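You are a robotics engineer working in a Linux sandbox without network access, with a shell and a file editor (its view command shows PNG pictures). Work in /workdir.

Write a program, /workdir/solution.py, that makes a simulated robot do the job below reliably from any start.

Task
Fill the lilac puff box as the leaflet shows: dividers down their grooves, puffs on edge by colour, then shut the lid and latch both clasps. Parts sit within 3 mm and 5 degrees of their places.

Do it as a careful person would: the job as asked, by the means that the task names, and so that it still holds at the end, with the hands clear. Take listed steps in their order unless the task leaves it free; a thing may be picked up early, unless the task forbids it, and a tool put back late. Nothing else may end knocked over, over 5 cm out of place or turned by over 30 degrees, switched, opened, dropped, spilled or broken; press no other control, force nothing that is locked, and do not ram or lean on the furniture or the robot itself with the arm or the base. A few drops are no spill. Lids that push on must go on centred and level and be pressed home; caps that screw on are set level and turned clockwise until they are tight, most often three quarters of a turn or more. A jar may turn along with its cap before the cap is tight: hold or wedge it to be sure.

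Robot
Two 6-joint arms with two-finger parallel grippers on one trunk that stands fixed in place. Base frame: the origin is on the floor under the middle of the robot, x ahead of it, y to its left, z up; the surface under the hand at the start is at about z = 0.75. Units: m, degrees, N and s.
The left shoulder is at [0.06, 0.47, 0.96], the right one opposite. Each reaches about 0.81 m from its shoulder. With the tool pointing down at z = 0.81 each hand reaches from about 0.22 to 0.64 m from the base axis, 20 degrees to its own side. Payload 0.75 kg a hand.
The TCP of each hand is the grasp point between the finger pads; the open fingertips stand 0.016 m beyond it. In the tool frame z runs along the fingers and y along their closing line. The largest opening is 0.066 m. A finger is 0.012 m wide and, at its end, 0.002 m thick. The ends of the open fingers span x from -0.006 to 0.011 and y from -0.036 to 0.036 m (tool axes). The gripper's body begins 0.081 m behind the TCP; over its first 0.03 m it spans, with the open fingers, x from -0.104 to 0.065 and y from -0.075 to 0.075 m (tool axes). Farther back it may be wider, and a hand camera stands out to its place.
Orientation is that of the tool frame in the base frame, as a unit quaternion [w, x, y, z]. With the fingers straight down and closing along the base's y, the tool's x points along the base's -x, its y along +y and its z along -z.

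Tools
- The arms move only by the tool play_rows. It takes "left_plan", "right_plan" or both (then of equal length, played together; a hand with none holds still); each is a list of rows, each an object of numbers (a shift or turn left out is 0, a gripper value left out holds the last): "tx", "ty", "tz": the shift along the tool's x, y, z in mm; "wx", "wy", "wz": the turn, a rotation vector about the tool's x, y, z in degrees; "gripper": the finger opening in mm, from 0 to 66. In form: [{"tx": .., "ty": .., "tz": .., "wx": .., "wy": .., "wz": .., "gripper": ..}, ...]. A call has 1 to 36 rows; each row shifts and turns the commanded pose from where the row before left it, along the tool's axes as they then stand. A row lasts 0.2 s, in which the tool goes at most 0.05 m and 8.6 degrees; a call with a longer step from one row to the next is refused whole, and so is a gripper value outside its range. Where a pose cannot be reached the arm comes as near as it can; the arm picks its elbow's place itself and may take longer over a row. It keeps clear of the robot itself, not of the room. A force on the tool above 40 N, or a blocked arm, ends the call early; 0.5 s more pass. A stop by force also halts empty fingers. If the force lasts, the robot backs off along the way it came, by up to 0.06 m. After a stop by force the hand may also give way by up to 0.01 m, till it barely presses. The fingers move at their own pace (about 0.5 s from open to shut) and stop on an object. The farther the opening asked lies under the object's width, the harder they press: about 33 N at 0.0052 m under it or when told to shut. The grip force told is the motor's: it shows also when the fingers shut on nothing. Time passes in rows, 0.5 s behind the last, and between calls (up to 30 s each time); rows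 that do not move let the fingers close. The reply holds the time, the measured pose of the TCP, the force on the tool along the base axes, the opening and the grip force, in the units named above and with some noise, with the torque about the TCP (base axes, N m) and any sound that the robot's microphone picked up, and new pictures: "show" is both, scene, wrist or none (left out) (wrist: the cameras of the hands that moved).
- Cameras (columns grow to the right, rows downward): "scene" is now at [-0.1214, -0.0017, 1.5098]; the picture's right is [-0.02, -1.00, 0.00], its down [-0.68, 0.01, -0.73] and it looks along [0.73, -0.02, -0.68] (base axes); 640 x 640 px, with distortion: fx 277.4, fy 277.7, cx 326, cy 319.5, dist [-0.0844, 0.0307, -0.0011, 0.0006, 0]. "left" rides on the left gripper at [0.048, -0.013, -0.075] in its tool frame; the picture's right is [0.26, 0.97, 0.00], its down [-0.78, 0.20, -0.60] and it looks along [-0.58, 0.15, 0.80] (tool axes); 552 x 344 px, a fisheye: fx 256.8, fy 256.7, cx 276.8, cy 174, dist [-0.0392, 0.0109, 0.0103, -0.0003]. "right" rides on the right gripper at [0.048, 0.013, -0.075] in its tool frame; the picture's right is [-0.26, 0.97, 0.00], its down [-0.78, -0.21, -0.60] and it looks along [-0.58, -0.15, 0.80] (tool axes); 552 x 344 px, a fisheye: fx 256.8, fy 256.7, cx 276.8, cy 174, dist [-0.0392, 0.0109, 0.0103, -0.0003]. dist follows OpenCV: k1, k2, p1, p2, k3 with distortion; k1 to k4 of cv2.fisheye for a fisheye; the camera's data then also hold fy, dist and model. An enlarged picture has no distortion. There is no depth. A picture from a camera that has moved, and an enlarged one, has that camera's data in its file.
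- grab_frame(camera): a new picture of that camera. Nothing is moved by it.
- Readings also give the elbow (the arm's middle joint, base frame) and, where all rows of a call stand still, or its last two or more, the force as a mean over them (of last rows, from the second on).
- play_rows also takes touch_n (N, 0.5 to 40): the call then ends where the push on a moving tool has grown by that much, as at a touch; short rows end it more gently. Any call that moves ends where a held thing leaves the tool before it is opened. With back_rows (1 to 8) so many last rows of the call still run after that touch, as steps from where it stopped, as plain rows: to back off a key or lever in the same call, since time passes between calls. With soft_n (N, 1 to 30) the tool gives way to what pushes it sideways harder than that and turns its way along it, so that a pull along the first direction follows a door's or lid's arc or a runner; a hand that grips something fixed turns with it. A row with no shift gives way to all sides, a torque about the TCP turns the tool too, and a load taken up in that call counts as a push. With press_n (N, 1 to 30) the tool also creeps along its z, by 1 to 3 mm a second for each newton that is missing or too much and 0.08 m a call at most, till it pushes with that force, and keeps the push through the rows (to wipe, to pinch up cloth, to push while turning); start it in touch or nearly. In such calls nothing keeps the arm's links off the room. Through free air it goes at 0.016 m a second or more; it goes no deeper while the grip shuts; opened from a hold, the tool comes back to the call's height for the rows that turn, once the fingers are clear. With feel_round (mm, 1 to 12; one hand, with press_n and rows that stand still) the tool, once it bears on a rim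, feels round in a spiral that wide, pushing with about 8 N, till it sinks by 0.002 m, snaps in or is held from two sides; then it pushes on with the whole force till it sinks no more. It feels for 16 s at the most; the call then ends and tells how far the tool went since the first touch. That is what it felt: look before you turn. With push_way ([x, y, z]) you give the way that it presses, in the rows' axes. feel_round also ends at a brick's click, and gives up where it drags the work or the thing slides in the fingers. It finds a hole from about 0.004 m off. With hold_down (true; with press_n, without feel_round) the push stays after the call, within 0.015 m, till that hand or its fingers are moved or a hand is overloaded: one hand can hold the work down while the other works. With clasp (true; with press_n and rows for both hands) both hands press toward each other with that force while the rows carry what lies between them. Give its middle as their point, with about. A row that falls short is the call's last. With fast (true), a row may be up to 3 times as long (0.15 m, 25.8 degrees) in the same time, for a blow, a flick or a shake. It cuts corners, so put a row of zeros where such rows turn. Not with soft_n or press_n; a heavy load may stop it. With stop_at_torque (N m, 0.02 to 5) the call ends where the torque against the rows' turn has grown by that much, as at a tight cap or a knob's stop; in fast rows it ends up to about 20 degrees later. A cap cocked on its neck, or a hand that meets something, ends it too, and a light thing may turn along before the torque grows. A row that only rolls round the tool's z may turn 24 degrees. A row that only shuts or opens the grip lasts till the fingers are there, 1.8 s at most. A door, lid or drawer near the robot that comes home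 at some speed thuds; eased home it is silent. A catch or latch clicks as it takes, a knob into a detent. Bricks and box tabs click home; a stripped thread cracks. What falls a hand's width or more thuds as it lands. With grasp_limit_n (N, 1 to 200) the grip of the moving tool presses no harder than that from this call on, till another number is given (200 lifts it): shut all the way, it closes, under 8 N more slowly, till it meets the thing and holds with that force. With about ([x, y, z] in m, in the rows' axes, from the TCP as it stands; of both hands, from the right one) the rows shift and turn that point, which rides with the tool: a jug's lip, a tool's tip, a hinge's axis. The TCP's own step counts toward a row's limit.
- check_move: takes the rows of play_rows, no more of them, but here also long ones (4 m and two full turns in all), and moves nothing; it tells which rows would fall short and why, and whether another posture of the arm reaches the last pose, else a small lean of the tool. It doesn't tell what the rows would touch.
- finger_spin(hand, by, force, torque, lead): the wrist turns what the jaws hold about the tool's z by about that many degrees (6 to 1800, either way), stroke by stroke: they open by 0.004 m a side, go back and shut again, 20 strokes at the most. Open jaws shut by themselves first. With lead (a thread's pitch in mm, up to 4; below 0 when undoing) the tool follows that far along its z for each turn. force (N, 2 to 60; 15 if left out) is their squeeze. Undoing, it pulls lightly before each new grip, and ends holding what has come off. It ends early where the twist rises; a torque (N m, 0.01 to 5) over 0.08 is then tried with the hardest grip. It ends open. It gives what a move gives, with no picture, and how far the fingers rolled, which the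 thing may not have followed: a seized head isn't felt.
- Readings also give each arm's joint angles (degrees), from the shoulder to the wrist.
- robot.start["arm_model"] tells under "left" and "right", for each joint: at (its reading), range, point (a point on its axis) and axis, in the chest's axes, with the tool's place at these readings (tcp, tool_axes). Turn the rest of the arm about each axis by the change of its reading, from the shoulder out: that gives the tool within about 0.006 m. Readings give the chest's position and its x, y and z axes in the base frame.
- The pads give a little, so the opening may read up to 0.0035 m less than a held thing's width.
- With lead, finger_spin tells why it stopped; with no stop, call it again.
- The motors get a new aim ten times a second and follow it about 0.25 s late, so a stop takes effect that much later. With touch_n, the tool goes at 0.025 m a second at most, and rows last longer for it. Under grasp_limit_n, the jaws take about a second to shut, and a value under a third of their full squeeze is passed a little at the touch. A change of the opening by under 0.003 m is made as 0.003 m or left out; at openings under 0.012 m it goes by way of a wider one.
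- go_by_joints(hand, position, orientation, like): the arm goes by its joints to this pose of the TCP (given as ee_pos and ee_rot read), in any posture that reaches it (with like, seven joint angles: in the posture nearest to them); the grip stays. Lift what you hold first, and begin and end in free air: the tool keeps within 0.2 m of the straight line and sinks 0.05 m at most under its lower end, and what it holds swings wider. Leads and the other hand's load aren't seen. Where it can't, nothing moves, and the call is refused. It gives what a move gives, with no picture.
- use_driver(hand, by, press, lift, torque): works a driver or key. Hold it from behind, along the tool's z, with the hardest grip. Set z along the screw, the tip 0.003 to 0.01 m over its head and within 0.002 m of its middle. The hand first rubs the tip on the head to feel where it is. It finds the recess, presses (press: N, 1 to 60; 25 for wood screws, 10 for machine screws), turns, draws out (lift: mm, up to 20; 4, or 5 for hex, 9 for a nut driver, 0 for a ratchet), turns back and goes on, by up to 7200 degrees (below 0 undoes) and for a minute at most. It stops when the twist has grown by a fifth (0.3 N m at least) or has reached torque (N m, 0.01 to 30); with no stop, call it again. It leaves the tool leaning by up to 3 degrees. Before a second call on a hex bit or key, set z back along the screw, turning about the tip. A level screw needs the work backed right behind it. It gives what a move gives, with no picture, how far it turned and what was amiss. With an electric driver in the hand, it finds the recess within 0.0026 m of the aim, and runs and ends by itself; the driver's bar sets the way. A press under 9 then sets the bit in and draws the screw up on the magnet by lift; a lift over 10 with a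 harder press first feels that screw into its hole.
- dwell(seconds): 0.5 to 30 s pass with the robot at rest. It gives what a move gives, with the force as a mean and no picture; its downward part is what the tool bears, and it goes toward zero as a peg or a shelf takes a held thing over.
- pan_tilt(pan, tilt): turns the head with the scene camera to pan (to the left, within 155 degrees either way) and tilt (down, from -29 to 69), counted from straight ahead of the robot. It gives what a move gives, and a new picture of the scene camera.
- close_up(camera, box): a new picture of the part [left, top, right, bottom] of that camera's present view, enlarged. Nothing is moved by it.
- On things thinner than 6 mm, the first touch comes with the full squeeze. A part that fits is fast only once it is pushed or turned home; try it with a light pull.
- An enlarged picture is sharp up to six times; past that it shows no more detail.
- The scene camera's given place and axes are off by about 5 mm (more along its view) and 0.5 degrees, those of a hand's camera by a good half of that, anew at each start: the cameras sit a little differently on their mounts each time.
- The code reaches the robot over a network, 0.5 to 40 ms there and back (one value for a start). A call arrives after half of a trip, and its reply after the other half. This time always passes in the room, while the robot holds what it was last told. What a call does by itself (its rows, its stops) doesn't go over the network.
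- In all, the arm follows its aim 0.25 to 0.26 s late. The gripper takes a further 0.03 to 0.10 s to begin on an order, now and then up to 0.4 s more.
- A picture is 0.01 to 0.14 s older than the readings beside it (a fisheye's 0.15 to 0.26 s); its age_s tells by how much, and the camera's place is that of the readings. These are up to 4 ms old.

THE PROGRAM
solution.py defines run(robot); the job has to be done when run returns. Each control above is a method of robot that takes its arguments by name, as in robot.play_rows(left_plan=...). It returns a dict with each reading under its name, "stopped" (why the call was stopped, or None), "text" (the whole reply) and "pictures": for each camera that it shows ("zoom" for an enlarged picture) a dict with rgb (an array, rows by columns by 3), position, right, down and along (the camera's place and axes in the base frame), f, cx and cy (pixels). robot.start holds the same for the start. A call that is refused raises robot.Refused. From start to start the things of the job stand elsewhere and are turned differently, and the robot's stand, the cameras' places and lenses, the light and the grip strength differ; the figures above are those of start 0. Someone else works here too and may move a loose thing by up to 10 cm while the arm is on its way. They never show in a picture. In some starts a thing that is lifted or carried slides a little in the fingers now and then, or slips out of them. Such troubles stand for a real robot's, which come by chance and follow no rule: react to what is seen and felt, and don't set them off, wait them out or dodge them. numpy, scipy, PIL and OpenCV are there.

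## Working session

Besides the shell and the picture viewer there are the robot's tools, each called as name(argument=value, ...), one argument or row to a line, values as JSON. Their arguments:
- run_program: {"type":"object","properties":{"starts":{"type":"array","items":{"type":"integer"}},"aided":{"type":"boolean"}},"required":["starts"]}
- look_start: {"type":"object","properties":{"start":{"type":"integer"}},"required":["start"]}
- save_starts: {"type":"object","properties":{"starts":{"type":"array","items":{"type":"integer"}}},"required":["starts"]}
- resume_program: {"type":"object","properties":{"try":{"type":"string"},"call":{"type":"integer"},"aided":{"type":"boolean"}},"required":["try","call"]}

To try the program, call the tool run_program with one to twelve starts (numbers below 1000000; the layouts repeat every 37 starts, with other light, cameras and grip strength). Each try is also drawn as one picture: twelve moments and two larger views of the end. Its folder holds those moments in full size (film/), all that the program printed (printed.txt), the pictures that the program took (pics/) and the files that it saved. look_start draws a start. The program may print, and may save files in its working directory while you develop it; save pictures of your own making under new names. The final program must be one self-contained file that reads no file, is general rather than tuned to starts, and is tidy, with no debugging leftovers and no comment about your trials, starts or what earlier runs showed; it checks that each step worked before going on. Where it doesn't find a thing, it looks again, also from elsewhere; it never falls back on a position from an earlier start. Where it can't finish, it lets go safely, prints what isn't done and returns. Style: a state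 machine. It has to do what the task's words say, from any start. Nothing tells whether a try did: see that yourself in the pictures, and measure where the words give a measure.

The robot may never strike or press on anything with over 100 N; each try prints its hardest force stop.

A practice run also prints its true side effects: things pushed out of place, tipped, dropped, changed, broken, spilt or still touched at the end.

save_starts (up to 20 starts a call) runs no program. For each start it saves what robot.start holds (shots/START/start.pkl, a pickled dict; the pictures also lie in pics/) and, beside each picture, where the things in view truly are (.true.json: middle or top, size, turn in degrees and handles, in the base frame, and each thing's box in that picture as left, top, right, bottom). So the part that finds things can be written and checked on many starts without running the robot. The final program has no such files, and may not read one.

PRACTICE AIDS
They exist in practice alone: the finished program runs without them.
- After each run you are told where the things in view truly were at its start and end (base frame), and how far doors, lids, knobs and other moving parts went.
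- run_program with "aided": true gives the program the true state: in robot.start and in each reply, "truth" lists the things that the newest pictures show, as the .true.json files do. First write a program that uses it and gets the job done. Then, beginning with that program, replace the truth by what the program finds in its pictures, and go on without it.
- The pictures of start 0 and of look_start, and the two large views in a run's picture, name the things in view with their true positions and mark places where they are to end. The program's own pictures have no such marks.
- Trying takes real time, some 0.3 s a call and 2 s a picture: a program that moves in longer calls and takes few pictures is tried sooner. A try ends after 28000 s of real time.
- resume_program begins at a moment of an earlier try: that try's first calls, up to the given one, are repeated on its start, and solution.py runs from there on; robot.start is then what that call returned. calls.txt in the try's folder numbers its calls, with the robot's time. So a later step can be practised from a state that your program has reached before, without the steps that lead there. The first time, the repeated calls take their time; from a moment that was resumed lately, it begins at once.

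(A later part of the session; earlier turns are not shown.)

```bash
cd /workdir && sed -n 520,800p src/job.py
```

```text
        view = self.approach(self.box, lambda: above(0.075))
        if arm.trust < 1 or (inv(arm.held) @ TIP)[2, 3] < 0.008:
            return self.lay_aside
        ribbon = puff.ribbon(view, inv(arm.mount) @ arm.held)
        log('    ribbon', ribbon)
        if ribbon is not None:
            arm.held = arm.held @ turn('y', off_flat(ribbon))
            if arm.strain(above(0.06)) > 0.009:
                arm.held = arm.held @ turn('y', FACET)
        arm.glide(above(0.06), step=0.02)
        arm.glide(above(0.03))
        return self.drop_puff

    def drop_puff(self):
        """Lets go with the fingertips level with the dividers' tops."""
        arm, k, drift = self.arm, self.goal, self.arm.part.drift

        def goal():
            tips = apply(inv(arm.held) @ TIP, [(-0.005, 0, 0), (0.005, 0, 0)])[:, 2].min()
            drop = np.clip(RIM_HEIGHT - 0.002 - SEAT_HEIGHT - tips, 0.003, 0.013)
            return self.place(k) @ shift(-drift[0], -drift[1], drop) @ inv(arm.held)

        self.look(self.box, needed=False)
        arm.glide(goal())
        for _ in range(6):
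            if arm.short_of(goal()) > 0.008:
                break
            arm.settle(goal(), 0.0008)
            arm.ease(STILL)
            self.look(self.box, needed=False)
            if arm.off_by(goal()) < 0.0011:
                break
        if np.linalg.norm((arm.tool @ arm.held - goal() @ arm.held)[:3, 3]) > 0.005:
            self.doubt_puffs(self.place(k), 0.02)
            return self.lay_aside
        log('AT', arm.name, k, fmt(inv(self.place(k)) @ arm.tool @ arm.held))
        self.box.puffs[k] = np.eye(4)
        self.doubts.add(k)
        arm.release(0.017)
        arm.rise(0.09)
        arm.wait(1.5)
        self.measure_puffs(k, self.look(self.box))
        return self.choose

    def check_puffs(self):
        """Looks at puffs that may have moved; a hand that holds another one keeps it out of the view."""
        k = min(self.doubts)
        arm, tilt = easiest(self.arms, self.place(k))
        beside = shift(y=0.035 * SIDE[arm.name] * bool(self.use(arm).part))
        if not arm.part:
            arm.grip(0.03)
        self.measure_puffs(k, self.approach(self.box, lambda: hand_at(raised(self.place(k) @ beside, CRUISE), tilt)))
        return self.choose

    def measure_puffs(self, k, view):
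        """Notes how the puffs of a compartment stand to their places; one that isn't there has strayed."""
        puffs = self.box.puffs
        for j in {k, k ^ 1} & set(puffs):
            puff, guesses = Puff(PLACES[j][0]), [puffs.pop(j)] + [shift(x) for x in (-0.011, 0.011, -0.02, 0.02)]
            seen = self.arm.spot(puff, [self.place(j) @ guess for guess in guesses], view, SEATED)
            self.doubts.discard(j)
            if seen is None:
                self.strays.append(Strayed(puff, self.place(j) @ guesses[0], 'does not show in its place'))
            else:
                off = inv(self.place(j)) @ seen
                puffs[j] = shift(SIGHT_SLOPE * off[2, 3], 0, -off[2, 3]) @ off
            log('SEEN', self.arm.name, j, seen is not None and fmt(puffs[j]))

    def misplaced(self):
        """The puffs to set again; with each time that one was, it may come nearer to the leaflet's limit."""
        return [k for k, T in self.box.puffs.items() if T[1, 1] < np.cos(np.radians(3.8))
                or np.linalg.norm(T[:2, 3]) > min(PUFF_TOLERANCE + 0.0002 * self.attempts['setting puff %d' % k], 0.0027)]

    def lift_misplaced(self):
        """Takes a puff again by its faces, or by its rim where the fingers have found no room for that.
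        It stands on a flat now, and so it will come down as it is held."""
        box, k = self.box, self.misplaced()[0]
        self.spend('setting puff %d' % k, 10)
        arm, tilt = easiest([self.placer(k)], self.place(k))
        puff, P, side = Puff(PLACES[k][0]), box.puffs[k], (-1) ** k
        top = P[1, 3] + PUFF_GRIP * P[1, 2]
        log('CORRECT', k, fmt(P), k in self.cramped)
        if k in self.cramped:
            self.cramped.discard(k)
            self.strays.insert(0, Strayed(puff, self.place(k) @ box.puffs.pop(k), 'leaves the fingers no room'))
            self.seek_with(self.place(k))
            return self.pick_puff

        def above(height, room):
            """The grip, kept off the divider by some room."""
            return self.place(k) @ pinch(shift(P[0, 3], side * min(side * top, -room), height), tilt)

        self.use(arm).grip(0.0175)
        if (arm.tool @ TIP)[2, 3] > TABLE + 0.1 or apart(arm.tool @ TIP, self.place(k)) > 0.03:
            self.approach(box, lambda: above(0.07, 0))
        arm.glide(above(0.014, 0.0003))
        self.look(box, needed=False)
        arm.settle(above(0.014, 0.0003), 0.0008)
        self.doubt_puffs(self.place(k), 0.02)
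        arm.glide(above(0.009, 0.0003), above(0.001, 0.0015), step=0.003)
        arm.settle(above(0.001, 0.0015), 0.0015, 2)
        log('    down', fmt(inv(self.place(k)) @ arm.tool @ TIP @ DOWN))
        blocked = (inv(self.place(k)) @ arm.tool @ TIP)[2, 3] > PUFF_GRIP + 0.004
        if blocked or not arm.take(puff, self.place(k) @ shift(P[0, 3]), LONE_PUFF):
            log('    no room', blocked, arm.width)
            self.attempts['setting puff %d' % k] += 1
            self.cramped.add(k)
            divider_caught = not blocked and arm.width > LONE_PUFF
            arm.grip(0.021 if divider_caught else 0.0175)
            arm.rise(CRUISE)
            return self.choose
        del box.puffs[k]
        self.doubts.discard(k)
        self.goal, puff.placer, puff.tilt, puff.drift = k, arm.name, tilt, (0, 0)
        arm.glide(shift(z=0.012) @ arm.tool)
        return self.drop_puff

    # ------------------------------------------------------------ states: from hand to hand

    def meeting(self, giver, taker, tilt):
        """The tool pose in which a part is offered, and in the part's frame: its frame in the other hand, and that hand."""
        side, ways = SIDE[taker.name], []
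        if isinstance(giver.part, Puff) and not giver.by_rim:
            place = flat_pose(0.3, 0.06 * side, 0.98, 35 * side)
            offer = pinch(place @ turn('y', -MEETING_TILTS[0]), 0)
            spin = pose((inv(offer @ giver.held) @ place @ turn('y', tilt - MEETING_TILTS[1]))[:3, :3])
            return offer, spin, pinch(spin, tilt)
        for u in RANDOM.uniform(-1, 1, (12000, 8)):
            spin, grip = giver.part.regrip(u, tilt)
            take = hand_at(flat_pose(0.36 + 0.06 * u[3], 0.1 * u[4], 1.0, 90 * u[5]) @ turn('x', 80 * u[6]), 60 * u[7])
            offer = take @ inv(giver.held @ grip)
            giving, taking = offer[:3, 2], take[:3, 2]
            if giving[1] * side > 0.3 and giving[2] < 0.1 and taking @ (0, side, 1) < -0.7 and giving @ taking < 0.1:
                strain = giver.strain(offer, offer @ shift(z=-0.05)) + taker.strain(take, take @ shift(z=-0.1))
                strain += max(0.014 - hands_apart(giver.held @ grip, giver.width), 0)
                rolls = sum(abs(inverse(arm.name, T)[5]) for arm, T in ((giver, offer), (taker, take)))
                cost = 1000 * strain + rolls + 12 * max(giving @ taking, -0.5) + taking @ offer[:3, 0]
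                ways.append((cost, offer, spin, grip))
        if not ways:
            raise Stuck('the hands find no way to meet')
        return min(ways, key=lambda way: way[0])[1:]

    def present(self, giver, taker, offer):
        """Holds a part out to the other hand; returns where it is."""
        taker.rise(CRUISE)
        taker.grip(0.03)
        taker.travel(shift(0.3, 0.25 * SIDE[taker.name], 1.04) @ DOWN)
        giver.travel(offer)
        return giver.tool @ giver.held

    def swap(self, giver, taker, part, place):
        """One hand shuts on a part, and then the other lets go and draws back."""
        opening = 0.066 if giver.by_rim else 0.03
        if not taker.take(part, place):
            raise Trouble('the fingers shut on no %s in the hand-over' % part.name)
        given = giver.part
        giver.release(opening)
        if giver.width < opening - 0.008:
            giver.grip(0.0)
            giver.part = given
            taker.release(0.03)
            raise Trouble('the fingers of one hand lie over those of the other')
        self.arm = taker
        giver.travel(giver.tool @ shift(z=-0.05), shift(0.3, 0.4 * SIDE[giver.name], 1.0) @ DOWN)
        taker.inspect(taker.picture())

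    def pass_puff(self):
        """A puff that has slid so far that the hands would get in each other's way is laid aside instead."""
        giver, taker, puff = self.arm, self.other(self.arm), self.arm.part
        self.spend('handing over a puff', 40)
        giver.rise(CRUISE)
        giver.inspect(giver.picture())
        offer, spin, grip = self.meeting(giver, taker, puff.tilt * (puff.placer == taker.name))
        if not giver.by_rim and (giver.trust < 0.5 or hands_apart(giver.held @ grip, giver.width) < 0.013):
            return self.lay_aside
        P = self.present(giver, taker, offer)
        puff.covering = (giver.held @ form(puff, np.zeros(7)), giver.width) if giver.by_rim else None
        taker.travel(P @ grip @ shift(z=-0.1), P @ grip @ shift(z=-0.05))
        for short, wide in ((0.015, OFFERED_ANYHOW if giver.by_rim else OFFERED), (0.0, None)):
            P = taker.spot(puff, [P], taker.picture(), LOOSE, wide)
            if P is None:
                raise Trouble('the offered puff does not show')
            taker.glide(P @ grip @ shift(z=-short))
        taker.settle(P @ grip, 0.0015)
        self.swap(giver, taker, puff, P @ spin)
        return self.carry_puff

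    def pass_divider(self):
        """The taking hand looks at it from aside first, where a face of it shows."""
        giver, taker = self.arm, self.other(self.arm)
        self.spend('handing over a divider', 10)
        giver.rise(CRUISE)
        offer, spin, grip = self.meeting(giver, taker, 14)
        sides = [grip @ shift(0, y, -0.05) for y in (-0.05, 0.05)]
        beside = max(sides, key=lambda T: hands_apart(giver.held @ T, giver.width))
        P = self.present(giver, taker, offer)
        taker.travel(P @ grip @ shift(z=-0.1), P @ beside)
        P = LooseDivider().in_the_air(taker.picture_of(P, 0.7), P)
        if P is None:
            raise Trouble('the offered divider does not show')
        log('    offered', fmt(inv(giver.tool @ giver.held) @ P))
        taker.glide(P @ grip @ shift(z=-0.035), P @ grip)
        taker.settle(P @ grip, 0.001)
        self.swap(giver, taker, Divider(), P @ spin)
        return self.carry_divider

    # ------------------------------------------------------------ states: parts that have strayed

    def lay_aside(self):
        """Puts a puff down, to be taken afresh when its turn comes."""
        puff = self.arm.part
        self.strays.append(Strayed(Puff(puff.colour), self.put_back(self.use(self.arm)), 'was laid aside', laid=True))
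        return self.choose

    def view_of(self, place, half):
        """A picture of a place, by which the arm also takes its bearings from the nearest thing."""
        arm, thing = self.arm, min((self.box, self.rack, self.tray), key=lambda thing: apart(thing.pose, place))
        view = arm.picture_of(place, half)
        if thing.name in arm.offsets:
            arm.locate(thing, view)
            view.T = arm.tool @ arm.mount
        return view

    def seek_with(self, place):
        """Gets the arm that is nearest to a place ready to look there."""
        arm = self.use(min(self.arms, key=lambda arm: apart(pose(p=shoulder(arm.name)), place)))
        arm.rise(CRUISE)
        arm.grip(0.066)

    def peer(self, place, height):
        """Takes the hand's camera as nearly straight above a place as the arm allows."""
        arm = self.arm
        inward = unit((shoulder(arm.name) - place[:3, 3]) * [1, 1, 0])
        ways = []
        for yaw, tilt, short in product(range(-180, 180, 20), (-20, -5, 10), np.arange(0, 0.2, 0.015)):
            R = hand_at(turn('z', yaw), tilt)[:3, :3]
            T = pose(R, raised(place, height)[:3, 3] + short * inward - R @ arm.mount[:3, 3])
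            ways.append((1000 * arm.strain(T) + 100 * short + inverse(arm.name, T)[5] ** 2, T))
        arm.travel(min(ways, key=lambda way: way[0])[1])

    def patches(self, part, view, place):
        """Where a puff's colour shows in a picture, nearest to a place first; known puffs don't count."""
        for colour, P in self.known_puffs():
            if colour == part.colour:
                part.blank(view, inv(view.T) @ P)
        return sorted(part.patches(view), key=lambda T: apart(T, place))

    def sight(self, stray, half, wide):
        """Seeks a stray puff anywhere in a picture, or only nearby, and updates its place; tells whether it showed."""
        view, part = self.view_of(stray.place, half), stray.part
        guesses = [sighted(view.T[:3, 3], patch @ stance, floor + part.height(stance))
                   for patch in self.patches(part, view, stray.place)[:3]
                   for stance in part.stances for floor in (0.003, 0.02, 0.05)]
        seen = self.arm.spot(part, [stray.place] + guesses * (wide is ANYHOW), view, FALLEN, wide)
        if seen is not None:
            resting = self.box.floor(seen[:3, 3]) + part.height(seen)
            stray.place = seen if seen[2, 3] - TABLE > resting + 0.006 else sighted(view.T[:3, 3], seen, resting)
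        log('    stray', seen is not None and fmt(inv(self.box.pose) @ stray.place), seen is not None and self.box.pose[:3, :3].T @ seen[:3, 1])
        return seen is not None

    def find_puff(self):
        """Looks down on where a puff was last known, from high up and then from nearer."""
        stray = self.strays[0]
        part = stray.part = Puff(stray.part.colour)
        tries = self.spend('fetching back a ' + part.name, 14)
        for height, half in ((0.29, 0.9), (0.23, 0.6)):
            self.seek_with(stray.place)
            self.peer(stray.place, height)
            if not self.sight(stray, half, ANYHOW):
                return self.scan_table
        k = min(self.free_places(part.colour), key=lambda k: apart(self.place(k), stray.place))
        off = inv(self.place(k)) @ stray.place
        near = np.all(np.abs(off[:3, 3] - (0, -0.003 * (-1) ** k, 0)) < (0.022, 0.006, 0.006))
        if near and abs(off[1, 1]) > 0.98 and tries % 4:
            self.box.puffs[k] = shift(*off[:2, 3])
            self.doubts.add(k)
            self.strays.pop(0)
            return self.choose
        return self.pick_puff

    def find_divider(self):
```

```bash
cd /workdir && sed -n 800,1074p src/job.py; cat src/y1.py; cat t91.py; cat t85.sh
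```

```text
    def find_divider(self):
        """Looks down from two sides on where a divider was last known, and after a miss round about there."""
        stray, box, rack = self.strays[0], self.box, self.rack
        self.spend('fetching back a divider', 12)
        spread = 0.07 * (len(stray.searched) % 4 > 0)
        centre, views = raised(shift(*RANDOM.normal(size=2) * spread) @ stray.place, 0.02), []
        stray.searched.append(stray.place)
        self.seek_with(centre)
        for y in (-0.055, 0.055):
            self.peer(shift(y=y) @ centre, 0.26)
            views.append(self.view_of(centre, 0.9))
        seats = [(self.groove(k), box.dividers, k) for k in range(len(GROOVES))]
        seats += [(rack.pose @ shift(*slot), rack.full, k) for k, slot in enumerate(rack.slots)]
        free = [seat for seat, filled, k in seats if k not in filled and apart(seat, centre) < 0.15]
        taken = [seat for seat, filled, k in seats if k in filled]
        found = [(quality - 0.8 * apart(P, stray.place) - 0.1 * sum(apart(P, Q) < 0.015 for Q in stray.searched[1:]), P)
                 for quality, P in LooseDivider().sightings(views, free)
                 if quality > 0.75 and all(np.linalg.norm((P - seat)[:3, 3]) > 0.014 for seat in taken)]
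        if not found:
            return self.choose
        P = stray.place = max(found, key=lambda sighting: sighting[0])[1]
        log('    stray', fmt(inv(box.pose) @ P), box.pose[:3, :3].T @ P[:3, 1])
        for seat, filled, k in seats:
            off = np.abs(inv(seat) @ P)
            if np.all(off[:3, 3] < (0.012, 0.004, 0.004)) and np.diag(off).min() > np.cos(np.radians(4)):
                filled.add(k)
                self.strays.pop(0)
                return self.choose
        return self.pick_divider

    def scan_table(self):
        """Seeks a stray's colour with the head camera, first where there was none at the start."""
        stray, before = self.strays[0], self.first_scene

        def there_before(T):
            coloured = sample(stray.part.colouring(before), before.project([[T[:3, 3]]])).item() > 0.5
            return coloured and apart(T, self.tray.pose) > 0.13

        view = self.head_picture(self.spend('seeking a ' + stray.part.name, 7) - 1)
        stray.laid = False
        stray.searched.append(stray.place)
        spent = stray.searched + [P for colour, P in self.known_puffs() if colour == stray.part.colour]
        fresh = [T for T in self.patches(stray.part, view, stray.searched[0]) if all(apart(T, P) > 0.025 for P in spent)]
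        fresh.sort(key=there_before)
        log('    scan', [fmt(T) for T in fresh])
        stray.place = fresh[0] if fresh else shift(*RANDOM.normal(size=2) * 0.05) @ stray.searched[0]
        self.strays.append(self.strays.pop(0))
        return self.choose

    def room(self, points, place):
        """How far points near a place are from the table and from all that is on it; foam gives a little."""
        gaps = [points[..., 2] - TABLE] + [thing.gap(apply(inv(thing.pose), points), (inv(thing.pose) @ place)[:3, 3])
                                           for thing in (self.box, self.rack, self.tray) if apart(thing.pose, place) < 0.3]
        gaps += [Puff.gap(apply(inv(P), points)) + 0.0015 for _, P in self.known_puffs() if apart(P, place) < 0.09]
        return np.min(gaps, 0)

    def best_grip(self, arm, part, place, like=None):
        """The opening and the tool's poses that take a part with the most room round the fingers,
        if possible like another pose."""
        def lack(gaps):
            return np.maximum(2.5 - 1000 * gaps.min(1), 0) ** 2

        def awkwardness(T):
            return 1000 * arm.strain(T, T @ shift(z=-0.09)) + 0.4 * inverse(arm.name, T)[5] ** 2

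        def ranked(kind, u):
            u = u[:, kind(place, u)[2][:, 2, 2] < -0.65]
            openings, entries, goals, poor = kind(place, u)
            coming, there = hand_points(entries, openings), hand_points(goals, openings)
            cost = poor[:, 0] + 8 * (1 + goals[:, 2, 2]) + 0.7 * lack(part.gap(apply(inv(place), coming)))
            cost += lack(np.minimum(self.room(coming, place), self.room(there, place)))
            if like is not None:
                cost += 3 * (3 - np.sum(goals[:, :3, :3] * like[:3, :3], (1, 2)))
            ways = [(cost[n] + awkwardness(goals[n]), u[:, n], openings[n, 0], entries[n], goals[n])
                    for n in np.argsort(cost)[:400]]
            return sorted(ways, key=lambda way: way[0])[:15]

        best = []
        for kind in (part.by_faces, part.by_rim):
            ways = ranked(kind, RANDOM.uniform(-1, 1, (7, 3000, 1)))
            for spread in (0.25, 0.1) * bool(ways):
                u = np.repeat(np.stack([way[1] for way in ways], 1), 40, 1)
                u += spread * RANDOM.normal(size=u.shape) * RANDOM.random((1, u.shape[1], 1))
                ways = ranked(kind, np.clip(u, -1, 1))
            best += ways[:1]
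        best = min(best, key=lambda way: way[0], default=(np.inf,))
        if best[0] > 50:
            raise Trouble('the fingers have no room round the %s' % part.name)
        log('    grip %.1f %.1f' % (best[0], 1000 * best[2]), fmt(inv(self.box.pose) @ best[4] @ TIP @ DOWN), 'entry', 1000 * (inv(best[4]) @ best[3])[:3, 3])
        return best[2:]

    def reach_for(self, stray, look):
        """Plans a grip, looks from just before it, plans anew if need be, and goes in; returns the opening."""
        arm, goal = self.arm, None
        for _ in range(3):
            planned = stray.place
            opening, entry, goal = self.best_grip(arm, stray.part, planned, goal)
            high = entry @ shift(z=-0.08)
            arm.rise(CRUISE)
            arm.grip(opening)
            arm.travel(raised(high, max(CRUISE + 0.016, high[2, 3] - TABLE)))
            arm.glide(high, entry @ shift(z=-0.03), step=0.02)
            look()
            if np.linalg.norm((stray.place - planned)[:3, 3]) < 0.003 and abs(stray.place[:3, 1] @ planned[:3, 1]) > 0.99:
                break
        entry, goal = (pose(p=(stray.place - planned)[:3, 3]) @ T for T in (entry, goal))
        arm.settle(entry @ shift(z=-0.03), 0.0015, 2)
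        self.doubt_puffs(stray.place, 0.05)
        arm.glide(entry, goal, step=0.006)
        arm.settle(goal, 0.001, 2)
        log('    reached', fmt(inv(goal) @ arm.tool))
        return opening

    def draw_back(self, opening):
        """Leaves the place of a stray, with it if the fingers hold it."""
        arm = self.arm
        log('    width', arm.width)
        self.strays[0].laid = False
        if arm.part:
            self.strays.pop(0)
        else:
            arm.grip(opening)
        arm.withdraw(arm.tool @ shift(z=-0.06))
        arm.rise(CRUISE)

    def pick_puff(self):
        stray, arm = self.strays[0], self.arm
        puff, k = stray.part, self.free_places(stray.part.colour)[0]
        opening = self.reach_for(stray, lambda: self.sight(stray, 0.8, NEARLY))
        self.goal, puff.placer, puff.drift = k, self.placer(k).name, (0.0003, 0)
        puff.tilt = easiest([self.placer(k)], self.place(k))[1]
        if opening > WIDE:
            arm.take_by_rim(puff, stray.place)
        else:
            arm.take(puff, pose((arm.tool @ DOWN @ turn('y', puff.tilt))[:3, :3], stray.place[:3, 3]), LONE_PUFF)
        self.draw_back(opening)
        if arm.part and arm.by_rim:
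            seen = arm.spot(puff, [arm.tool @ arm.held @ turn('x', a) for a in (0, -20, 20, -40, 40)], arm.picture(), FALLEN)
            arm.held = arm.held if seen is None else inv(arm.tool) @ seen
        return self.choose

    def pick_divider(self):
        stray, arm = self.strays[0], self.arm
        loose = stray.part = LooseDivider()

        def look():
            quality, P = loose.match(self.view_of(stray.place, 0.8), stray.place, 0.4 * loose.doubt, 14)
            log('    stray %.2f' % quality, fmt(inv(stray.place) @ P))
            if quality < 0.45:
                stray.place = stray.searched[0]
                raise Trouble('the divider does not show from nearer')
            stray.place = loose.on_table(P)

        opening = self.reach_for(stray, look)
        if opening > WIDE:
            arm.take_by_edges(loose, stray.place)
        else:
            arm.take(Divider(), stray.place @ turn('x', 180 * (stray.place[:3, 2] @ arm.tool[:3, 2] > 0)))
        self.draw_back(opening)
        if arm.part and not arm.by_rim:
            arm.inspect(arm.picture())
        return self.choose

    # ------------------------------------------------------------ states: lid and clasps

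    def lid_sweep(self, arm, tilt, first, last):
        """Tool poses that go down beside the open lid's end, under it, and with it over its top; deeper after a miss."""
        side, under = SIDE[arm.name], max(0.116 - 0.004 * self.attempts[arm.name + ' sweeps'], 0.108)
        angles = np.array([165, 150, 130, 110, 90, 75, 60, 45, 30])
        clear = np.interp(angles, (30, 60, 130), (0.01, 0.014, 0.018))
        points = [(0.12, 0.165, 0.12), (0.12, 0.16, 0.06), (0.12, 0.155, 0.03), (0.12, under, 0.03)]
        points += [apply(lid_pose(a), (-0.017, under - 0.002, 0.0692 + c)) for a, c in zip(angles, clear)]
        headings = np.interp([180] * 4 + list(angles), (60, 150), (last, first))
        return [hand_at(self.box.pose @ flat_pose(x, side * y, z, side * h), tilt) for (x, y, z), h in zip(points, headings)]

    def shut_lid(self):
        """Lifts the lid by its end with the shut fingers and carries it over its top.
        If it was moved before and doesn't show open, it may be shut."""
        box = self.box
        tries = self.spend('shutting the lid', 6)

        def cost(way):
            arm, tilt, first, last = way
            unusual = (58 - tilt) / 2 + ((first + 62) / 12) ** 2 + ((last + 80) / 15) ** 2 + 3 * (arm is self.right)
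            return unusual + 4 * self.attempts[arm.name + ' sweeps'] + 1000 * arm.strain(*self.lid_sweep(*way))

        way = min(product(self.arms, (58, 52), range(-94, -37, 8), (-70, -80, -92, -102)), key=cost)
        log('LID', way[0].name, way[1:], cost(way))
        arm, end = self.use(way[0]), shift(0.03, 0.09 * SIDE[way[0].name], CRUISE)
        arm.grip(0.0, grasp_limit_n=200)
        try:
            self.approach(box, lambda: hand_at(box.pose @ end, easiest([arm], box.pose @ end)[1]))
        except Trouble:
            box.lid = 180.0 * (tries == 1)
            raise
        arm.travel(self.lid_sweep(*way)[0])
        self.view_of(raised(box.pose @ end, RIM_HEIGHT), 0.9)
        sweep = self.lid_sweep(*way)[1:]
        self.attempts[arm.name + ' sweeps'] += 1
        for T in sweep:
            arm.glide(T)
        box.lid = 0
        arm.rise(0.16)
        return self.latch

    def latch(self):
        """Looks at a clasp and, while it stands out, swings it in with the near fingertip,
        above its lip, where that can't jam."""
        box = self.box
        k = min(set(range(len(CLASPS))) - box.latched)
        arm, lean = latching(self.arms, box.pose, k)[1:]
        log('LATCH', k, arm.name, lean, latching(self.arms, box.pose, k)[0])

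        def at(x, z):
            return straddle(box.pose, k, arm, lean, x, z)

        self.use(arm).rise(0.13)
        arm.head_for(box)
        arm.grip(0.066, grasp_limit_n=200)
        for _ in range(3):
            arm.travel(at(-0.069, 0.116))
            view = arm.picture()
            out = box.clasp_front(view, arm.tool @ arm.mount, CLASPS[k]) if arm.locate(box, view, wide=True) else None
            if arm.off_by(at(-0.069, 0.116)) < 0.03:
                break
        log('    front', out)
        if out is None:
            box.lid = 0 if self.attempts['latching clasp 0'] else 180.0
            raise Trouble('no clasp shows at the front of the box')
        if out < LATCHED:
            box.latched.add(k)
            return self.choose
        self.spend('latching clasp %d' % k, 5)
        arm.grip(STRADDLE)
        arm.glide(at(-0.067, 0.076), step=0.02)
        self.look(box, needed=False)
        arm.settle(at(-0.067, 0.076), 0.0015, 2)
        arm.glide(at(-0.066, 0.064), at(-0.063, 0.055), step=0.003)
        self.squeeze_clasp(arm, lambda roll: straddle(box.pose, k, arm, lean, 0, 0, roll)[:3, :3])
        return self.latch

    def squeeze_clasp(self, arm, rolled):
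        """Holds the lid down with the far finger and squeezes until the clasp clicks. The box has to stay still, since
        one that is dragged leaves its puffs behind: the push comes first and ends last. The hand rolls about the far
        finger, to keep the near one low on the clasp, and leans on that one where the grip alone is too weak."""
        side, arm.clicks, arm.lack = np.sign(rolled(18)[2, 1]), 0, 0.0

        def bear(push, under, *rows, urge=0.0, **options):
            far, point = apply(TIP, np.outer((0.5, 0.5 - 0.22 * urge), (0, side * arm.width, 0)))
            R = rolled(np.degrees(np.arcsin(under / arm.width)))
            force = self.box.pose[:3, :3] @ (URGE * urge, 0, -push)
            arm.bear(pose(R, apply(arm.tool, far) - R @ far), point, force, *rows, **options)

        with suppress(Trouble):
            for push in (7, 15, 23):
                bear(push, 0.019, STILL)
            bear(LID_PUSH, 0.02, {'gripper': 42.0}, grasp_limit_n=6)
            for step in range(6, 38, 2):
                under = np.interp(step, (6, 8, 20, 36), (0.022, 0.0243, 0.0245, 0.027))
                bear(LID_PUSH, under, {'gripper': 42.0}, urge=max(step - 20, 0) / 12, grasp_limit_n=min(step, 28))
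                if arm.clicks or arm.width < 0.05:
                    break
        arm.send([{'gripper': 42.0}, STILL, STILL], grasp_limit_n=8)
        bear(LID_PUSH, 0.0215, {'gripper': 42.0}, STILL, grasp_limit_n=2)
        arm.send([{'gripper': 66.0}, STILL, STILL])
        if arm.force[2] > 16:
            for push in (16, 7, 1):
                bear(push, 0.0215, STILL)
        else:
            arm.lose_track()
        arm.glide(shift(z=0.008) @ arm.tool, step=0.003)


def run(robot):
    Job(robot).run()

def _choose(job):
    box=job.box
    if not job.surveyed: return job.survey
    if box.name not in job.left.offsets and box.lid: job.use(job.left);job.overlook(box)
    if box.pose[0,3]<0.325 and box.pose[1,3]<0.1 and not job.attempts['room']:
        if 2 not in box.dividers:
            job.use(job.left);job.pull_divider(job.rack,max(job.rack.full),2);return job.seat_divider
        return job.make_room
    if box.pose[0,3]>0.34 and box.pose[1,3]<0.1: job.attempts['left sweeps']=3
    if box.lid: return job.shut_lid
    return job.latch if len(box.latched)<2 else job.finish
Job.choose=_choose
import sys,glob,re,numpy as np
num=lambda s:[float(x) for x in re.findall(r'-?\d+\.?\d*',s)]
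for d in sorted(sum([glob.glob('runs/%s*'%a) for a in sys.argv[1:]],[])):
    L=open(d+'/out.txt').read().split('\nLATCH')[1:];print(d[5:])
    for s in L:
        ls=s.split('\n');R=[];click=None;B=[];front=[l.split()[1][:6] for l in ls if 'front' in l and 'Trouble' not in l]
        for l in ls:
            if ' near [' in l: R.append((l.split('near')[0].strip(),num(l.split('near')[1])))
            if 'click' in l and click is None: click=len(R)
            if l.startswith('TRACE') and 'hidden' not in l and R:
                v=num(l);a=np.radians(v[3]);k=0.075 if ls[0].split()[0]=='0' else -0.075
                P=num(l.split('puffs')[1].split('mean')[0]) if 'puffs' in l else []
                B.append((len(R),v[0]-1000*k*np.sin(a),v[1]+1000*k*np.cos(a),a,P))
        if not R: print('  ',ls[0][:14],front);continue
        x=[(b[1]-B[0][1])*np.cos(B[0][3])+(b[2]-B[0][2])*np.sin(B[0][3]) for b in B]
        y=[-(b[1]-B[0][1])*np.sin(B[0][3])+(b[2]-B[0][2])*np.cos(B[0][3]) for b in B]
        i0=[i for i,r in enumerate(R) if r[0]][0];c=click if click is not None else max(range(len(R)),key=lambda i:R[i][1][8])
        at=lambda i:x[min(range(len(B)),key=lambda j:abs(B[j][0]-1-i))]
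        print('  ',ls[0][:14],front,'CLICK' if click is not None else 'none','lim',R[c][0],'S %.0f'%R[c][1][8],'near %.1f>%.1f z %.1f'%(R[c-1][1][0],R[c][1][0],R[c][1][2]),'far %.1f>%.1f'%(R[i0][1][3],R[c][1][3]),'M %.2f'%R[c-1][1][-1],'Fmax %.0f'%max(np.linalg.norm(r[1][9:12]) for r in R),'box x: sq %.0f clk %.0f rel %.0f end %.0f y %.0f'%(at(i0),at(c),at(len(R)-3),x[-1],y[-1]),' '.join('%d'%(b-a) for a,b in zip(B[0][4],B[-1][4])),*[l[:60] for l in ls if 'Trouble' in l or 'stopped' in l])
#!/bin/bash
# traced latch calls
awk '/^LATCH/{n++} n>0' runs/$1/out.txt | grep -E "TRACE|near|click|stopped|LATCH|front|EXC|Error|Trouble" | sed -e 's/TRACE  box//' -e 's/ tilt 0//' -e 's/ F \[/ [/' | awk '/near/{if(a)print a;a=$0;next} /click|stopped|LATCH|front|Trouble|Error/{print;next} {print a " |" $0; a=""}' | sed -e 's/  */ /g' -e 's/ div \([^ ]*\) puffs \([^ ]* [^ ]*\).*mean/ \1 P \2 m/' -e 's/ Y .*//' -e 's/ 779.\]/]/' -e 's/near/n/' -e 's/far/f/' | cut -c1-140
```

```bash
cd /workdir && ./t85.sh 076_start609 | tail -42; cat runs/076_start609/text.txt | head -30; cat src/log.py | sed -n 1,181p
```

```text
 24 n [-58.9 75.9 49.7] f [-5.6 77. 73.7] al 24.3 w 58.5 18.8 [-1.8 -2. 33.7] M 1.00 | [422. 102.] 5.0 
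 8 n [-58.7 75.8 49.5] f [-5.5 77.1 73.8] al 24.5 w 58.5 7.0 [-0.6 -3.9 32. ] M 1.27 | [422. 102.] 5.0 
 2 n [-65.2 76.6 51. ] f [-5.7 76.8 73.9] al 21.1 w 63.8 4.6 [-2.1 -0.2 30.3] M -0.03 | [422. 102.] 5.0 
 n [-64.1 77. 52. ] f [-2.7 77.4 76.4] al 21.6 w 66.1 0.0 [ 2.2 -0.8 1.5] M 0.03 | [422. 102.] 5.0 
 n [-63.8 81. 46.7] f [-3.9 81.2 74.7] al 25.0 w 66.1 0.1 [ 4. -6.2 6.6] M -0.22 | [421. 103.] 5.0 
 |TRACE latch box [421. 103.] 5.0 
LATCH 0 left 10 1.0
 front 0.0620277574478791
 |TRACE latch box [417. 109.] 6.0 
LATCH 1 right 10 1.0
 front 0.07544685667161408
 n [-64.1 -80.7 75.6] f [ -5.2 -80.9 94.9] al 18.1 w 61.9 0.2 [ 0.7 -0.4 2.5] M 0.20
 n [-66.2 -79.7 75. ] f [ -7.2 -79.7 93.9] al 17.8 w 61.9 0.1 [ 7.7 9.5 -3. ] M 0.06
 n [-65.5 -78.7 77.4] f [ -6.6 -78.8 96.3] al 17.8 w 61.9 0.1 [-0.2 -2.3 -3.2] M -0.18
 n [-64.3 -77.6 55.7] f [ -5.4 -78. 74.7] al 17.9 w 61.9 0.1 [-8.3 -8.4 2.9] M 0.13 | [417. 109.] 6.0 
 n [-64.5 -77.8 55.4] f [ -5.2 -77.6 74.6] al 17.9 w 62.3 1.6 [-1.7 -3. 5. ] M -0.11 | [417. 109.] 6.0 
 n [-64.6 -77.9 55.3] f [ -4.9 -77.8 74.4] al 17.7 w 62.7 2.8 [-2.1 -2.5 13.9] M -0.17 | [417. 109.] 6.0 
 n [-65. -77.9 55.1] f [ -4.5 -77.9 74.3] al 17.6 w 63.5 3.8 [-4.6 -6.3 20.9] M -0.22 | [417. 109.] 6.0 
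 6 n [-64.6 -77.5 54.5] f [ -4.2 -78. 74.1] al 18.0 w 63.5 4.4 [ 3.8 4.8 33.1] M 0.15 | [417. 109.] 6.0 
 6 n [-61.2 -77.4 53.4] f [ -4. -78.1 74.1] al 19.8 w 60.8 5.7 [ 6.7 8.7 34.3] M 0.24 | [417. 109.] 6.0 
 8 n [-60.1 -77.6 50.6] f [ -3.6 -78.4 74. ] al 22.6 w 61.2 6.8 [ 6.6 8. 33.4] M 1.17 | [417. 109.] 6.0 
 10 n [-59.8 -77.6 50.6] f [ -3.7 -78.6 74. ] al 22.7 w 60.8 10.0 [ 5.6 7.8 30.4] M 1.25 | [417. 109.] 6.0 
 12 n [-59.6 -77.5 50.5] f [ -4. -78.4 74. ] al 22.9 w 60.4 9.7 [ 2.8 2.3 31.7] M 1.06 | [417. 109.] 6.0 
 14 n [-59.4 -77.5 50.5] f [ -3.8 -78.5 74.1] al 23.0 w 60.4 12.4 [ 6.6 7.3 32.3] M 1.31 | [417. 109.] 6.0 
 16 n [-59.1 -77.5 50.4] f [ -3.9 -78.5 73.9] al 23.0 w 60.0 15.9 [ 2.5 3.6 29.8] M 0.75 | [417. 109.] 6.0 
 18 n [-59.1 -77.5 50.4] f [ -4. -78.4 74. ] al 23.2 w 60.0 14.9 [ 5.3 6.8 31. ] M 0.98 | [417. 109.] 6.0 
 20 n [-58.7 -77.6 50.2] f [ -3.9 -78.5 73.9] al 23.4 w 59.7 18.8 [ 4.8 7.6 30.4] M 0.74 | [417. 109.] 6.0 
 22 n [-58.2 -77.6 50.2] f [ -4. -78.5 74.1] al 23.7 w 59.3 18.0 [ 2.4 3.8 31.8] M 0.80 | [417. 109.] 6.0 
 24 n [-57.6 -77.8 49.9] f [ -4.3 -78.6 74. ] al 24.4 w 58.5 18.6 [-0.2 3.9 31.1] M 0.80 | [417. 109.] 6.0 
 heard click
 26 n [-56.8 -77.5 49.7] f [ -5.2 -78.4 73.8] al 25.0 w 57.0 21.2 [-0.8 5. 33.3] M 1.17 | [417. 109.] 6.0 
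 8 n [-56.9 -77.5 49.4] f [ -4.9 -78.4 73.8] al 25.1 w 57.4 6.8 [-1.1 4.4 33. ] M 1.04 | [417. 109.] 6.0 
 2 n [-62.4 -78. 51.2] f [ -5.5 -78.1 73.8] al 21.7 w 61.2 4.6 [-3.8 -4.5 25.5] M -0.28 | [417. 109.] 6.0 
 n [-66. -77.7 49.8] f [ -4.6 -77.8 74.1] al 21.6 w 66.1 0.9 [-4.4 -2.5 27.1] M -0.10 | [418. 109.] 6.0 
 n [-67.7 -77.2 52.5] f [ -5.3 -77.3 74.4] al 19.3 w 66.1 0.0 [-2.2 -2.1 13. ] M -0.22 | [418. 109.] 6.0 
 n [-68. -77.3 53.1] f [ -5.5 -77.2 74.5] al 18.9 w 66.1 0.0 [-0.7 -1.3 6.8] M -0.13 | [418. 109.] 6.0 
 n [-68.2 -77.2 53.3] f [ -5.7 -77.3 74.7] al 18.9 w 66.1 0.0 [-4. -3.4 1.4] M -0.13 | [418. 109.] 6.0 
 n [-68.6 -77.2 60.1] f [ -6. -77.2 81.3] al 18.7 w 66.1 0.0 [ 0.7 1.5 -6.1] M -0.29 | [418. 109.] 6.0 
 |TRACE latch box [418. 109.] 6.0 
LATCH 1 right 10 1.0
 front 0.06211186050341717
 |TRACE finish box [418. 109.] 6.0 

# ======== dev logging layer
import pickle,traceback
np.set_printoptions(precision=2,suppress=True,linewidth=200)
LOG=[];LAST={}
def fmt(T): v=to_vec(T);return '%s %s'%((v[:3]*1000).round(1),np.degrees(v[3:]).round(1))
_print=print
def print(*a):
    LAST['lines']=LAST.get('lines',0)+1
    if LAST['lines']==20000: raise SystemError('too many lines')
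    s=' '.join(map(str,a));open('out.txt','a').write(s+'\n')
    if s.startswith(('Trouble','Giving','Not done','Done','EXC','ROOM','DROP')): _print(s)
log=print
_fi=Fit.__init__
def _fit(self,*a,**k): _fi(self,*a,**k);LAST['fit']=self;LAST.get('fits',[]).append(self)
Fit.__init__=_fit
def _entry(a,v):
    if not hasattr(v,'no'):
        v.no=len(LOG);v.im=np.clip(v.rgb[:,:,::-1]*(190/v.white.max()),0,255).astype(np.uint8).copy()
        LOG.append(dict(arm=a.name,state=LAST.get('state'),jpg=cv2.imencode('.jpg',v.rgb,[1,97,cv2.IMWRITE_JPEG_SAMPLING_FACTOR,cv2.IMWRITE_JPEG_SAMPLING_FACTOR_444])[1],cast=v.cast,f=v.f,c=v.c,tool=a.tool,mount=a.mount,q=a.q,base=a.base,offset=a.offset,width=a.width,part=a.part and a.part.name,held0=a.held,poses={t.name:t.pose for t in LAST['things']},dividers=set(LAST['things'][0].dividers),lid=LAST['things'][0].lid))
    return LOG[v.no]
def _mark(v,col):
    f=LAST['fit']
    for p,k in zip(v.pixels(apply(f.T,f.found[:,:3])),f.met):
        if abs(p).max()<3000: cv2.circle(v.im,(int(p[0]*16),int(p[1]*16)),14,col if k else (0,0,255),-1,cv2.LINE_AA,4)
    cv2.imwrite('d%03d.jpg'%v.no,v.im)
_loc=Arm.locate
def _locate(a,th,v,**k):
    e=_entry(a,v);LAST['fits']=[];ok=_loc(a,th,v,**k);F=LAST.pop('fits');f=LAST['fit']=max(F,key=lambda f:(f.share+(f.lesser_share(6,7) if th.name=='box' else f.share))*min(f.count,40));e.update(T=f.T,thing=th.name,pose=th.pose,tool1=a.tool,ok=ok);_mark(v,(0,160,0))
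    print('  %d'%v.no,a.name[0],th.name,'ok' if ok else 'NO','W%d'%len(F) if len(F)>1 else '','s %.2f n %d b %.2f'%(f.share,f.count,f.lesser_share(6,7)),'moved',(f.x[6:]*[1000,1000,57]).round(1),'tip',fmt(inv(th.pose)@a.tool@TIP@DOWN));return ok
Arm.locate=_locate
_ins=Arm.inspect
def _inspect(a,v):
    e=_entry(a,v);h=a.held;_ins(a,v);ok=a.trust==1;f=LAST['fit'];e['held']=a.held;_mark(v,(255,100,0))
    print('  %d    held'%v.no,'ok' if ok else 'NO %.2f'%a.trust,'s %.2f n %d'%(f.share,f.count),'by',fmt(inv(h)@a.held),'at',fmt(inv(LAST['things'][0].pose)@a.tool@a.held));return ok
Arm.inspect=_inspect
_sp=Arm.spot
def _spot(a,part,guesses,v,*r,**k):
    e=_entry(a,v);LAST['fits']=[];T=_sp(a,part,guesses,v,*r,**k);fits=LAST.pop('fits')
    if not fits: print('  %d    spot'%v.no,'no guess');cv2.imwrite('d%03d.jpg'%v.no,v.im);return T
    f=LAST['fit']=max(fits,key=lambda f:f.share*(f.count>=15));e.setdefault('spots',[]).append((part.name,guesses[0],T));_mark(v,(255,0,255))
    print('  %d    spot'%v.no,part.name,'s %.2f n %d'%(f.share,f.count),T is not None and fmt(inv(guesses[0])@T));return T
Arm.spot=_spot
_ma=LooseDivider.match
def _match(part,v,*r):
    q,P=_ma(part,v,*r)
    if 'job' in LAST and LAST['state']=='pick_divider':
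        a=LAST['job'].arm
        e=_entry(a,v);e.setdefault('matches',[]).append((v.T,r,q,P));_mark(v,(255,0,255));print('  %d    match'%v.no)
    return q,P
LooseDivider.match=_match
_ia=LooseDivider.in_the_air
def _air(part,v,g):
    P=_ia(part,v,g);_entry(LAST['job'].other(LAST['job'].arm),v).update(camera=v.T,guess=g)
    for Q,c in((g,(0,200,255)),(P,(255,0,255))):
        if Q is not None: cv2.polylines(v.im,[np.rint(v.project(apply(Q,part.corners)).clip(-3000,3000)).astype(np.int32)],True,c,1,cv2.LINE_AA)
    cv2.imwrite('d%03d.jpg'%v.no,v.im);print('  %d    air'%v.no);return P
LooseDivider.in_the_air=_air
_si=LooseDivider.sightings
def _sightings(part,views,seats):
    R=list(_si(part,views,seats))
    for v in views:
        _entry(LAST['job'].arm,v).update(camera=v.T,seats=seats)
        for q,P in sorted(R,key=lambda r:-r[0])[:3][::-1]:
            uv=v.project(apply(P,part.corners));cv2.polylines(v.im,[np.rint(uv.clip(-3000,3000)).astype(np.int32)],True,(255,0,255) if q==max(r[0] for r in R) else (0,200,255),1,cv2.LINE_AA)
        cv2.imwrite('d%03d.jpg'%v.no,v.im)
    print('  %d %d    sightings'%(views[0].no,views[1].no),sorted([round(float(r[0]),2) for r in R])[::-1][:6]);return R
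LooseDivider.sightings=_sightings
def _snap(job):
    d={k:v for k,v in job.__dict__.items() if k not in('robot','arms','left','right','arm','scene','first_scene')}
    d['armstate']={a.name:{k:v for k,v in a.__dict__.items() if k not in('robot','reply','lens')} for a in job.arms};d['armname']=getattr(job,'arm',job.left).name
    return d
def _plain(o):
    if isinstance(o,np.ndarray): return ('nd',o.round(6).tolist())
    if isinstance(o,(np.floating,np.integer,np.bool_)): return o.item()
    if isinstance(o,Counter): return ('counter',dict(o))
    if isinstance(o,dict): return {k:_plain(v) for k,v in o.items()}
    if isinstance(o,list): return [_plain(v) for v in o]
    if isinstance(o,(Box,Rack,Tray,Puff,Divider,Strayed)): return ('obj',type(o).__name__,{k:_plain(v) for k,v in o.__dict__.items() if k not in('rim','lid_rim','ribs')})
    return o
def _unplain(o):
    if isinstance(o,tuple) and o and o[0]=='nd': return np.array(o[1])
    if isinstance(o,tuple) and o and o[0]=='counter': return Counter(o[1])
    if isinstance(o,tuple) and o and o[0]=='obj':
        c=globals()[o[1]];x=c() if c in(Box,Rack,Tray) else c.__new__(c);x.__dict__.update(_unplain(o[2]));return x
    if isinstance(o,dict): return {k:_unplain(v) for k,v in o.items()}
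    if isinstance(o,list): return [_unplain(v) for v in o]
    return o
class _Count:
    def __init__(s,r,n): s.r=r;s.n=n;s.Refused=r.Refused;s.start=r.start;s.clock=0
    def __getattr__(s,k):
        f=getattr(s.r,k)
        def g(**kw):
            s.n+=1;r=f(**kw);s.clock=r.get('clock',s.clock)
            if r.get('truth'): LAST['truth']=r['truth']
            if LAST.get('state')=='latch' and k=='play_rows':
                x=[l for l in r['text'].split('\n') if not l.startswith(('left_','right_','clock','chest','head','heard'))]
                if x!=LAST.get('text'): LAST['text']=x;open('text.txt','a').write('%d %s\n'%(s.n,x))
            if r.get('heard'): print('  heard',r['heard'])
            if r.get('stopped'): print('  stopped',r['stopped'])
            return r
        return g
def _wrap(name):
    f=getattr(Job,name)
    def g(job):
        LAST['state']=name;r=job.robot;LAST['n']=LAST.get('n',0)+1
        if LAST['n']>700: raise SystemError('too many states')
        if name!='choose': print('STATE',name,'call',r.n,'t %.0f'%r.clock,'goal',job.goal)
        if name in('shut_lid','latch','finish'): trace(r,name)
        open('states.txt','a').write(repr((r.n,name,_plain(_snap(job))))+'\n')
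        return f(job)
    setattr(Job,name,g)
for _n in 'regroup make_room leave_divider check_puffs begin survey choose finish fetch_divider seat_divider fetch_puff pass_puff pass_divider seat_puff drop_puff lift_misplaced shut_lid latch find_puff find_divider scan_table pick_puff pick_divider lay_aside'.split():
    if hasattr(Job,_n): _wrap(_n)
_fot=find_on_table
def find_on_table(v,t,o):
    T=_fot(v,t,o);cv2.imwrite('s%03d.jpg'%len(LOG),np.clip(v.rgb[:,:,::-1]*(190/v.white.max()),0,255).astype(np.uint8));print('  survey',t.name,T is not None and fmt(T));return T
def _score(robot):
    t=robot.grab_frame(camera='scene')['truth'];t=t['things'] if isinstance(t,dict) else t
    d=np.array([x['centre'] for x in t if x['name']=='divider']);b=[x for x in t if 'box' in x['name']][0]
    B=flat_pose(*b['centre'][:2],0.781,b['yaw']+90)@shift(0.0021)
    if len(d)==5 and abs(apply(inv(B),d)[:,0]).max()<0.003:
        e=apply(inv(B),d);e=e[np.argsort(-e[:,1])];print('TRUE mean of dividers',e.mean(0)*1000);B=B@flat_pose(e[:,0].mean()/3,e[:,1].mean()/2,0,-np.degrees(np.polyfit(e[:,1],e[:,0],1)[0]))
    o=[]
    for x in t:
        p=apply(inv(B),x['centre'])
        if x['name']=='divider': k=np.argmin(abs(p[1]-np.array(GROOVES)));e=p-[0,GROOVES[k],0];n='D%d'%k
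        elif 'cushion' in x['name']: k=min((i for i in range(12) if PLACES[i][0] in x['name']),key=lambda i:abs(p[1]-PLACES[i][1]));e=p-[0,PLACES[k][1],0];n='P%d'%k
        else: continue
        o.append((np.linalg.norm(e)*1000,n,e*1000,(x['yaw']-yaw_of(B)+45)%90-45,x['tilt']))
    for r in sorted(o,key=lambda r:(r[1][0],int(r[1][1:]))): print('TRUE',r[1],r[2].round(1),'%.0f'%r[3],r[4])
    print('Done score: n %d worst'%len(o),' '.join('%s %.1f'%(r[1],r[0]) for r in sorted(o,key=lambda r:-r[0])[:3]),'yaw %.0f'%max(abs(r[3]) for r in o))
def trace(robot,tag=''):
    if 'truth' not in LAST and 'truth' not in robot.start: return
    t=robot.grab_frame(camera='scene')['truth'];t=t['things'] if isinstance(t,dict) else t
    d=np.array([x['centre'] for x in t if x['name']=='divider']);b=[x for x in t if 'box' in x['name']]
    if not b: return print('TRACE',tag,'box hidden')
    b=b[0];B=flat_pose(*b['centre'][:2],0.781,b['yaw']+90)@shift(0.0021)
    P=np.array([x['centre'] for x in t if 'cushion' in x['name']]);o=''
    e=apply(inv(B),d) if len(d) else []
    if len(e)>2 and abs(e[:,0]).max()<0.005:
        B=B@flat_pose(0,0,0,-np.degrees(np.polyfit(e[:,1],e[:,0],1)[0]));P=apply(inv(B),P);P=P[np.argsort(-P[:,1])]
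        o='div %.1f puffs %s mean %.1f'%(1000*e[:,0].mean(),' '.join('%.0f'%x for x in 1000*P[:,0]),1000*P[:,0].mean())
        if len(P)==10: o+=' Y '+' '.join('%.0f'%(1000*(p[1]-PLACES[k][1]-e[:,1].mean())) for k,p in enumerate(P))
    print('TRACE',tag,'box',(np.array(b['centre'])*1000).round(),'%.1f'%yaw_of(B),'tilt',b['tilt'],o)
def tips(arm,tag=''):
    T=inv(LAST['things'][0].pose)@arm.tool;w=arm.width/2
    t=apply(T,[(0.0038,w,0.0164),(0.0038,-w,0.0164)]);t=t[np.argsort(t[:,0])]
    print('   ',tag,'near',(t[0]*1000).round(1),'far',(t[1]*1000).round(1),'al %.1f'%np.degrees(np.arctan2(t[1,2]-t[0,2],t[1,0]-t[0,0])),'w %.1f'%(arm.width*1000),arm.reply[arm.name+'_gripper_force'],'F',(LAST['things'][0].pose[:3,:3].T@arm.force).round(1),'M %.2f'%((arm.reply[arm.name+'_ft_torque']-np.cross(LAST['things'][0].pose[:3,:3]@(t[1]-T[:3,3]),arm.force))@LAST['things'][0].pose[:3,1]))
_send=Arm.send
def _sendlog(a,rows,**k):
    try: _send(a,rows,**k)
    finally:
        if globals().get('TRACE') and LAST.get('state')=='shut_lid' and (a.tool@TIP)[2,3]<TABLE+0.2 and 'truth' in a.robot.start:
            t=a.robot.grab_frame(camera='scene')['truth'];b=[x for x in (t['things'] if isinstance(t,dict) else t) if 'box' in x['name']]
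            trace(a.robot)
            if 0: print('    sweep',fmt(inv(LAST['things'][0].pose)@a.tool@TIP@DOWN),'F',(LAST['things'][0].pose[:3,:3].T@np.array(a.force)).round(0),b and (b[0]['centre'],b[0]['yaw'],b[0]['tilt'],b[0]['size']))
        if np.linalg.norm(a.force)>22 and LAST.get('state')!='latch': print('    FORCE',a.name,LAST.get('state'),np.round(a.force),'reach %.3f'%a.reach(a.tool),'tipz %.0f'%(1000*((a.tool@TIP)[2,3]-TABLE)),'rows',len(rows),'grip' if any('gripper' in r for r in rows) else '',np.degrees(a.q).round(0))
        if LAST.get('state')=='latch' and (a.tool@TIP)[2,3]<TABLE+0.09: tips(a,str(k.get('grasp_limit_n','')))
        if LAST.get('state')=='latch' and (a.tool@TIP)[2,3]<TABLE+0.075:
            open('press.txt','a').write(repr((a.name,rows,{x:(list(map(float,y)) if x=='push_way' else y) for x,y in k.items()},a.q.tolist(),list(a.force),a.reply[a.name+'_ft_torque']))+'\n')
            if globals().get('TRACE'): trace(a.robot)
Arm.send=_sendlog
def run(robot):
    R=globals().get('RESUME');robot=_Count(robot,R[0] if R else 0)
    if R: robot.start=dict(robot.dwell(seconds=0.5),pictures={n:robot.grab_frame(camera=n)['pictures'][n] for n in SIDE})
    job=LAST['job']=Job(robot)
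    if R:
        d=_unplain(R[2])
        for a in job.arms:
            q,w=a.q,a.width;a.__dict__.update(d['armstate'][a.name]);a.q,a.width=q,w
            if a.cast is not None: a.cast=np.float32(a.cast)
        job.arm=getattr(job,d.pop('armname'));d.pop('armstate');job.__dict__.update(d);job.begin=getattr(job,R[1])
    LAST['things']=(job.box,job.rack,job.tray)
    try:
        if 'probe' in globals(): probe(job)
        else: job.run()
    except Exception: print('EXC',traceback.format_exc())
    finally:
        if 'truth' in robot.start or 'truth' in LAST: _score(robot)
        print('END t %.0f'%robot.clock,'box',job.box.pose is not None and fmt(job.box.pose));pickle.dump(LOG,open('log.pkl','wb'))cat: runs/076_start609/text.txt: No such file or directory
```

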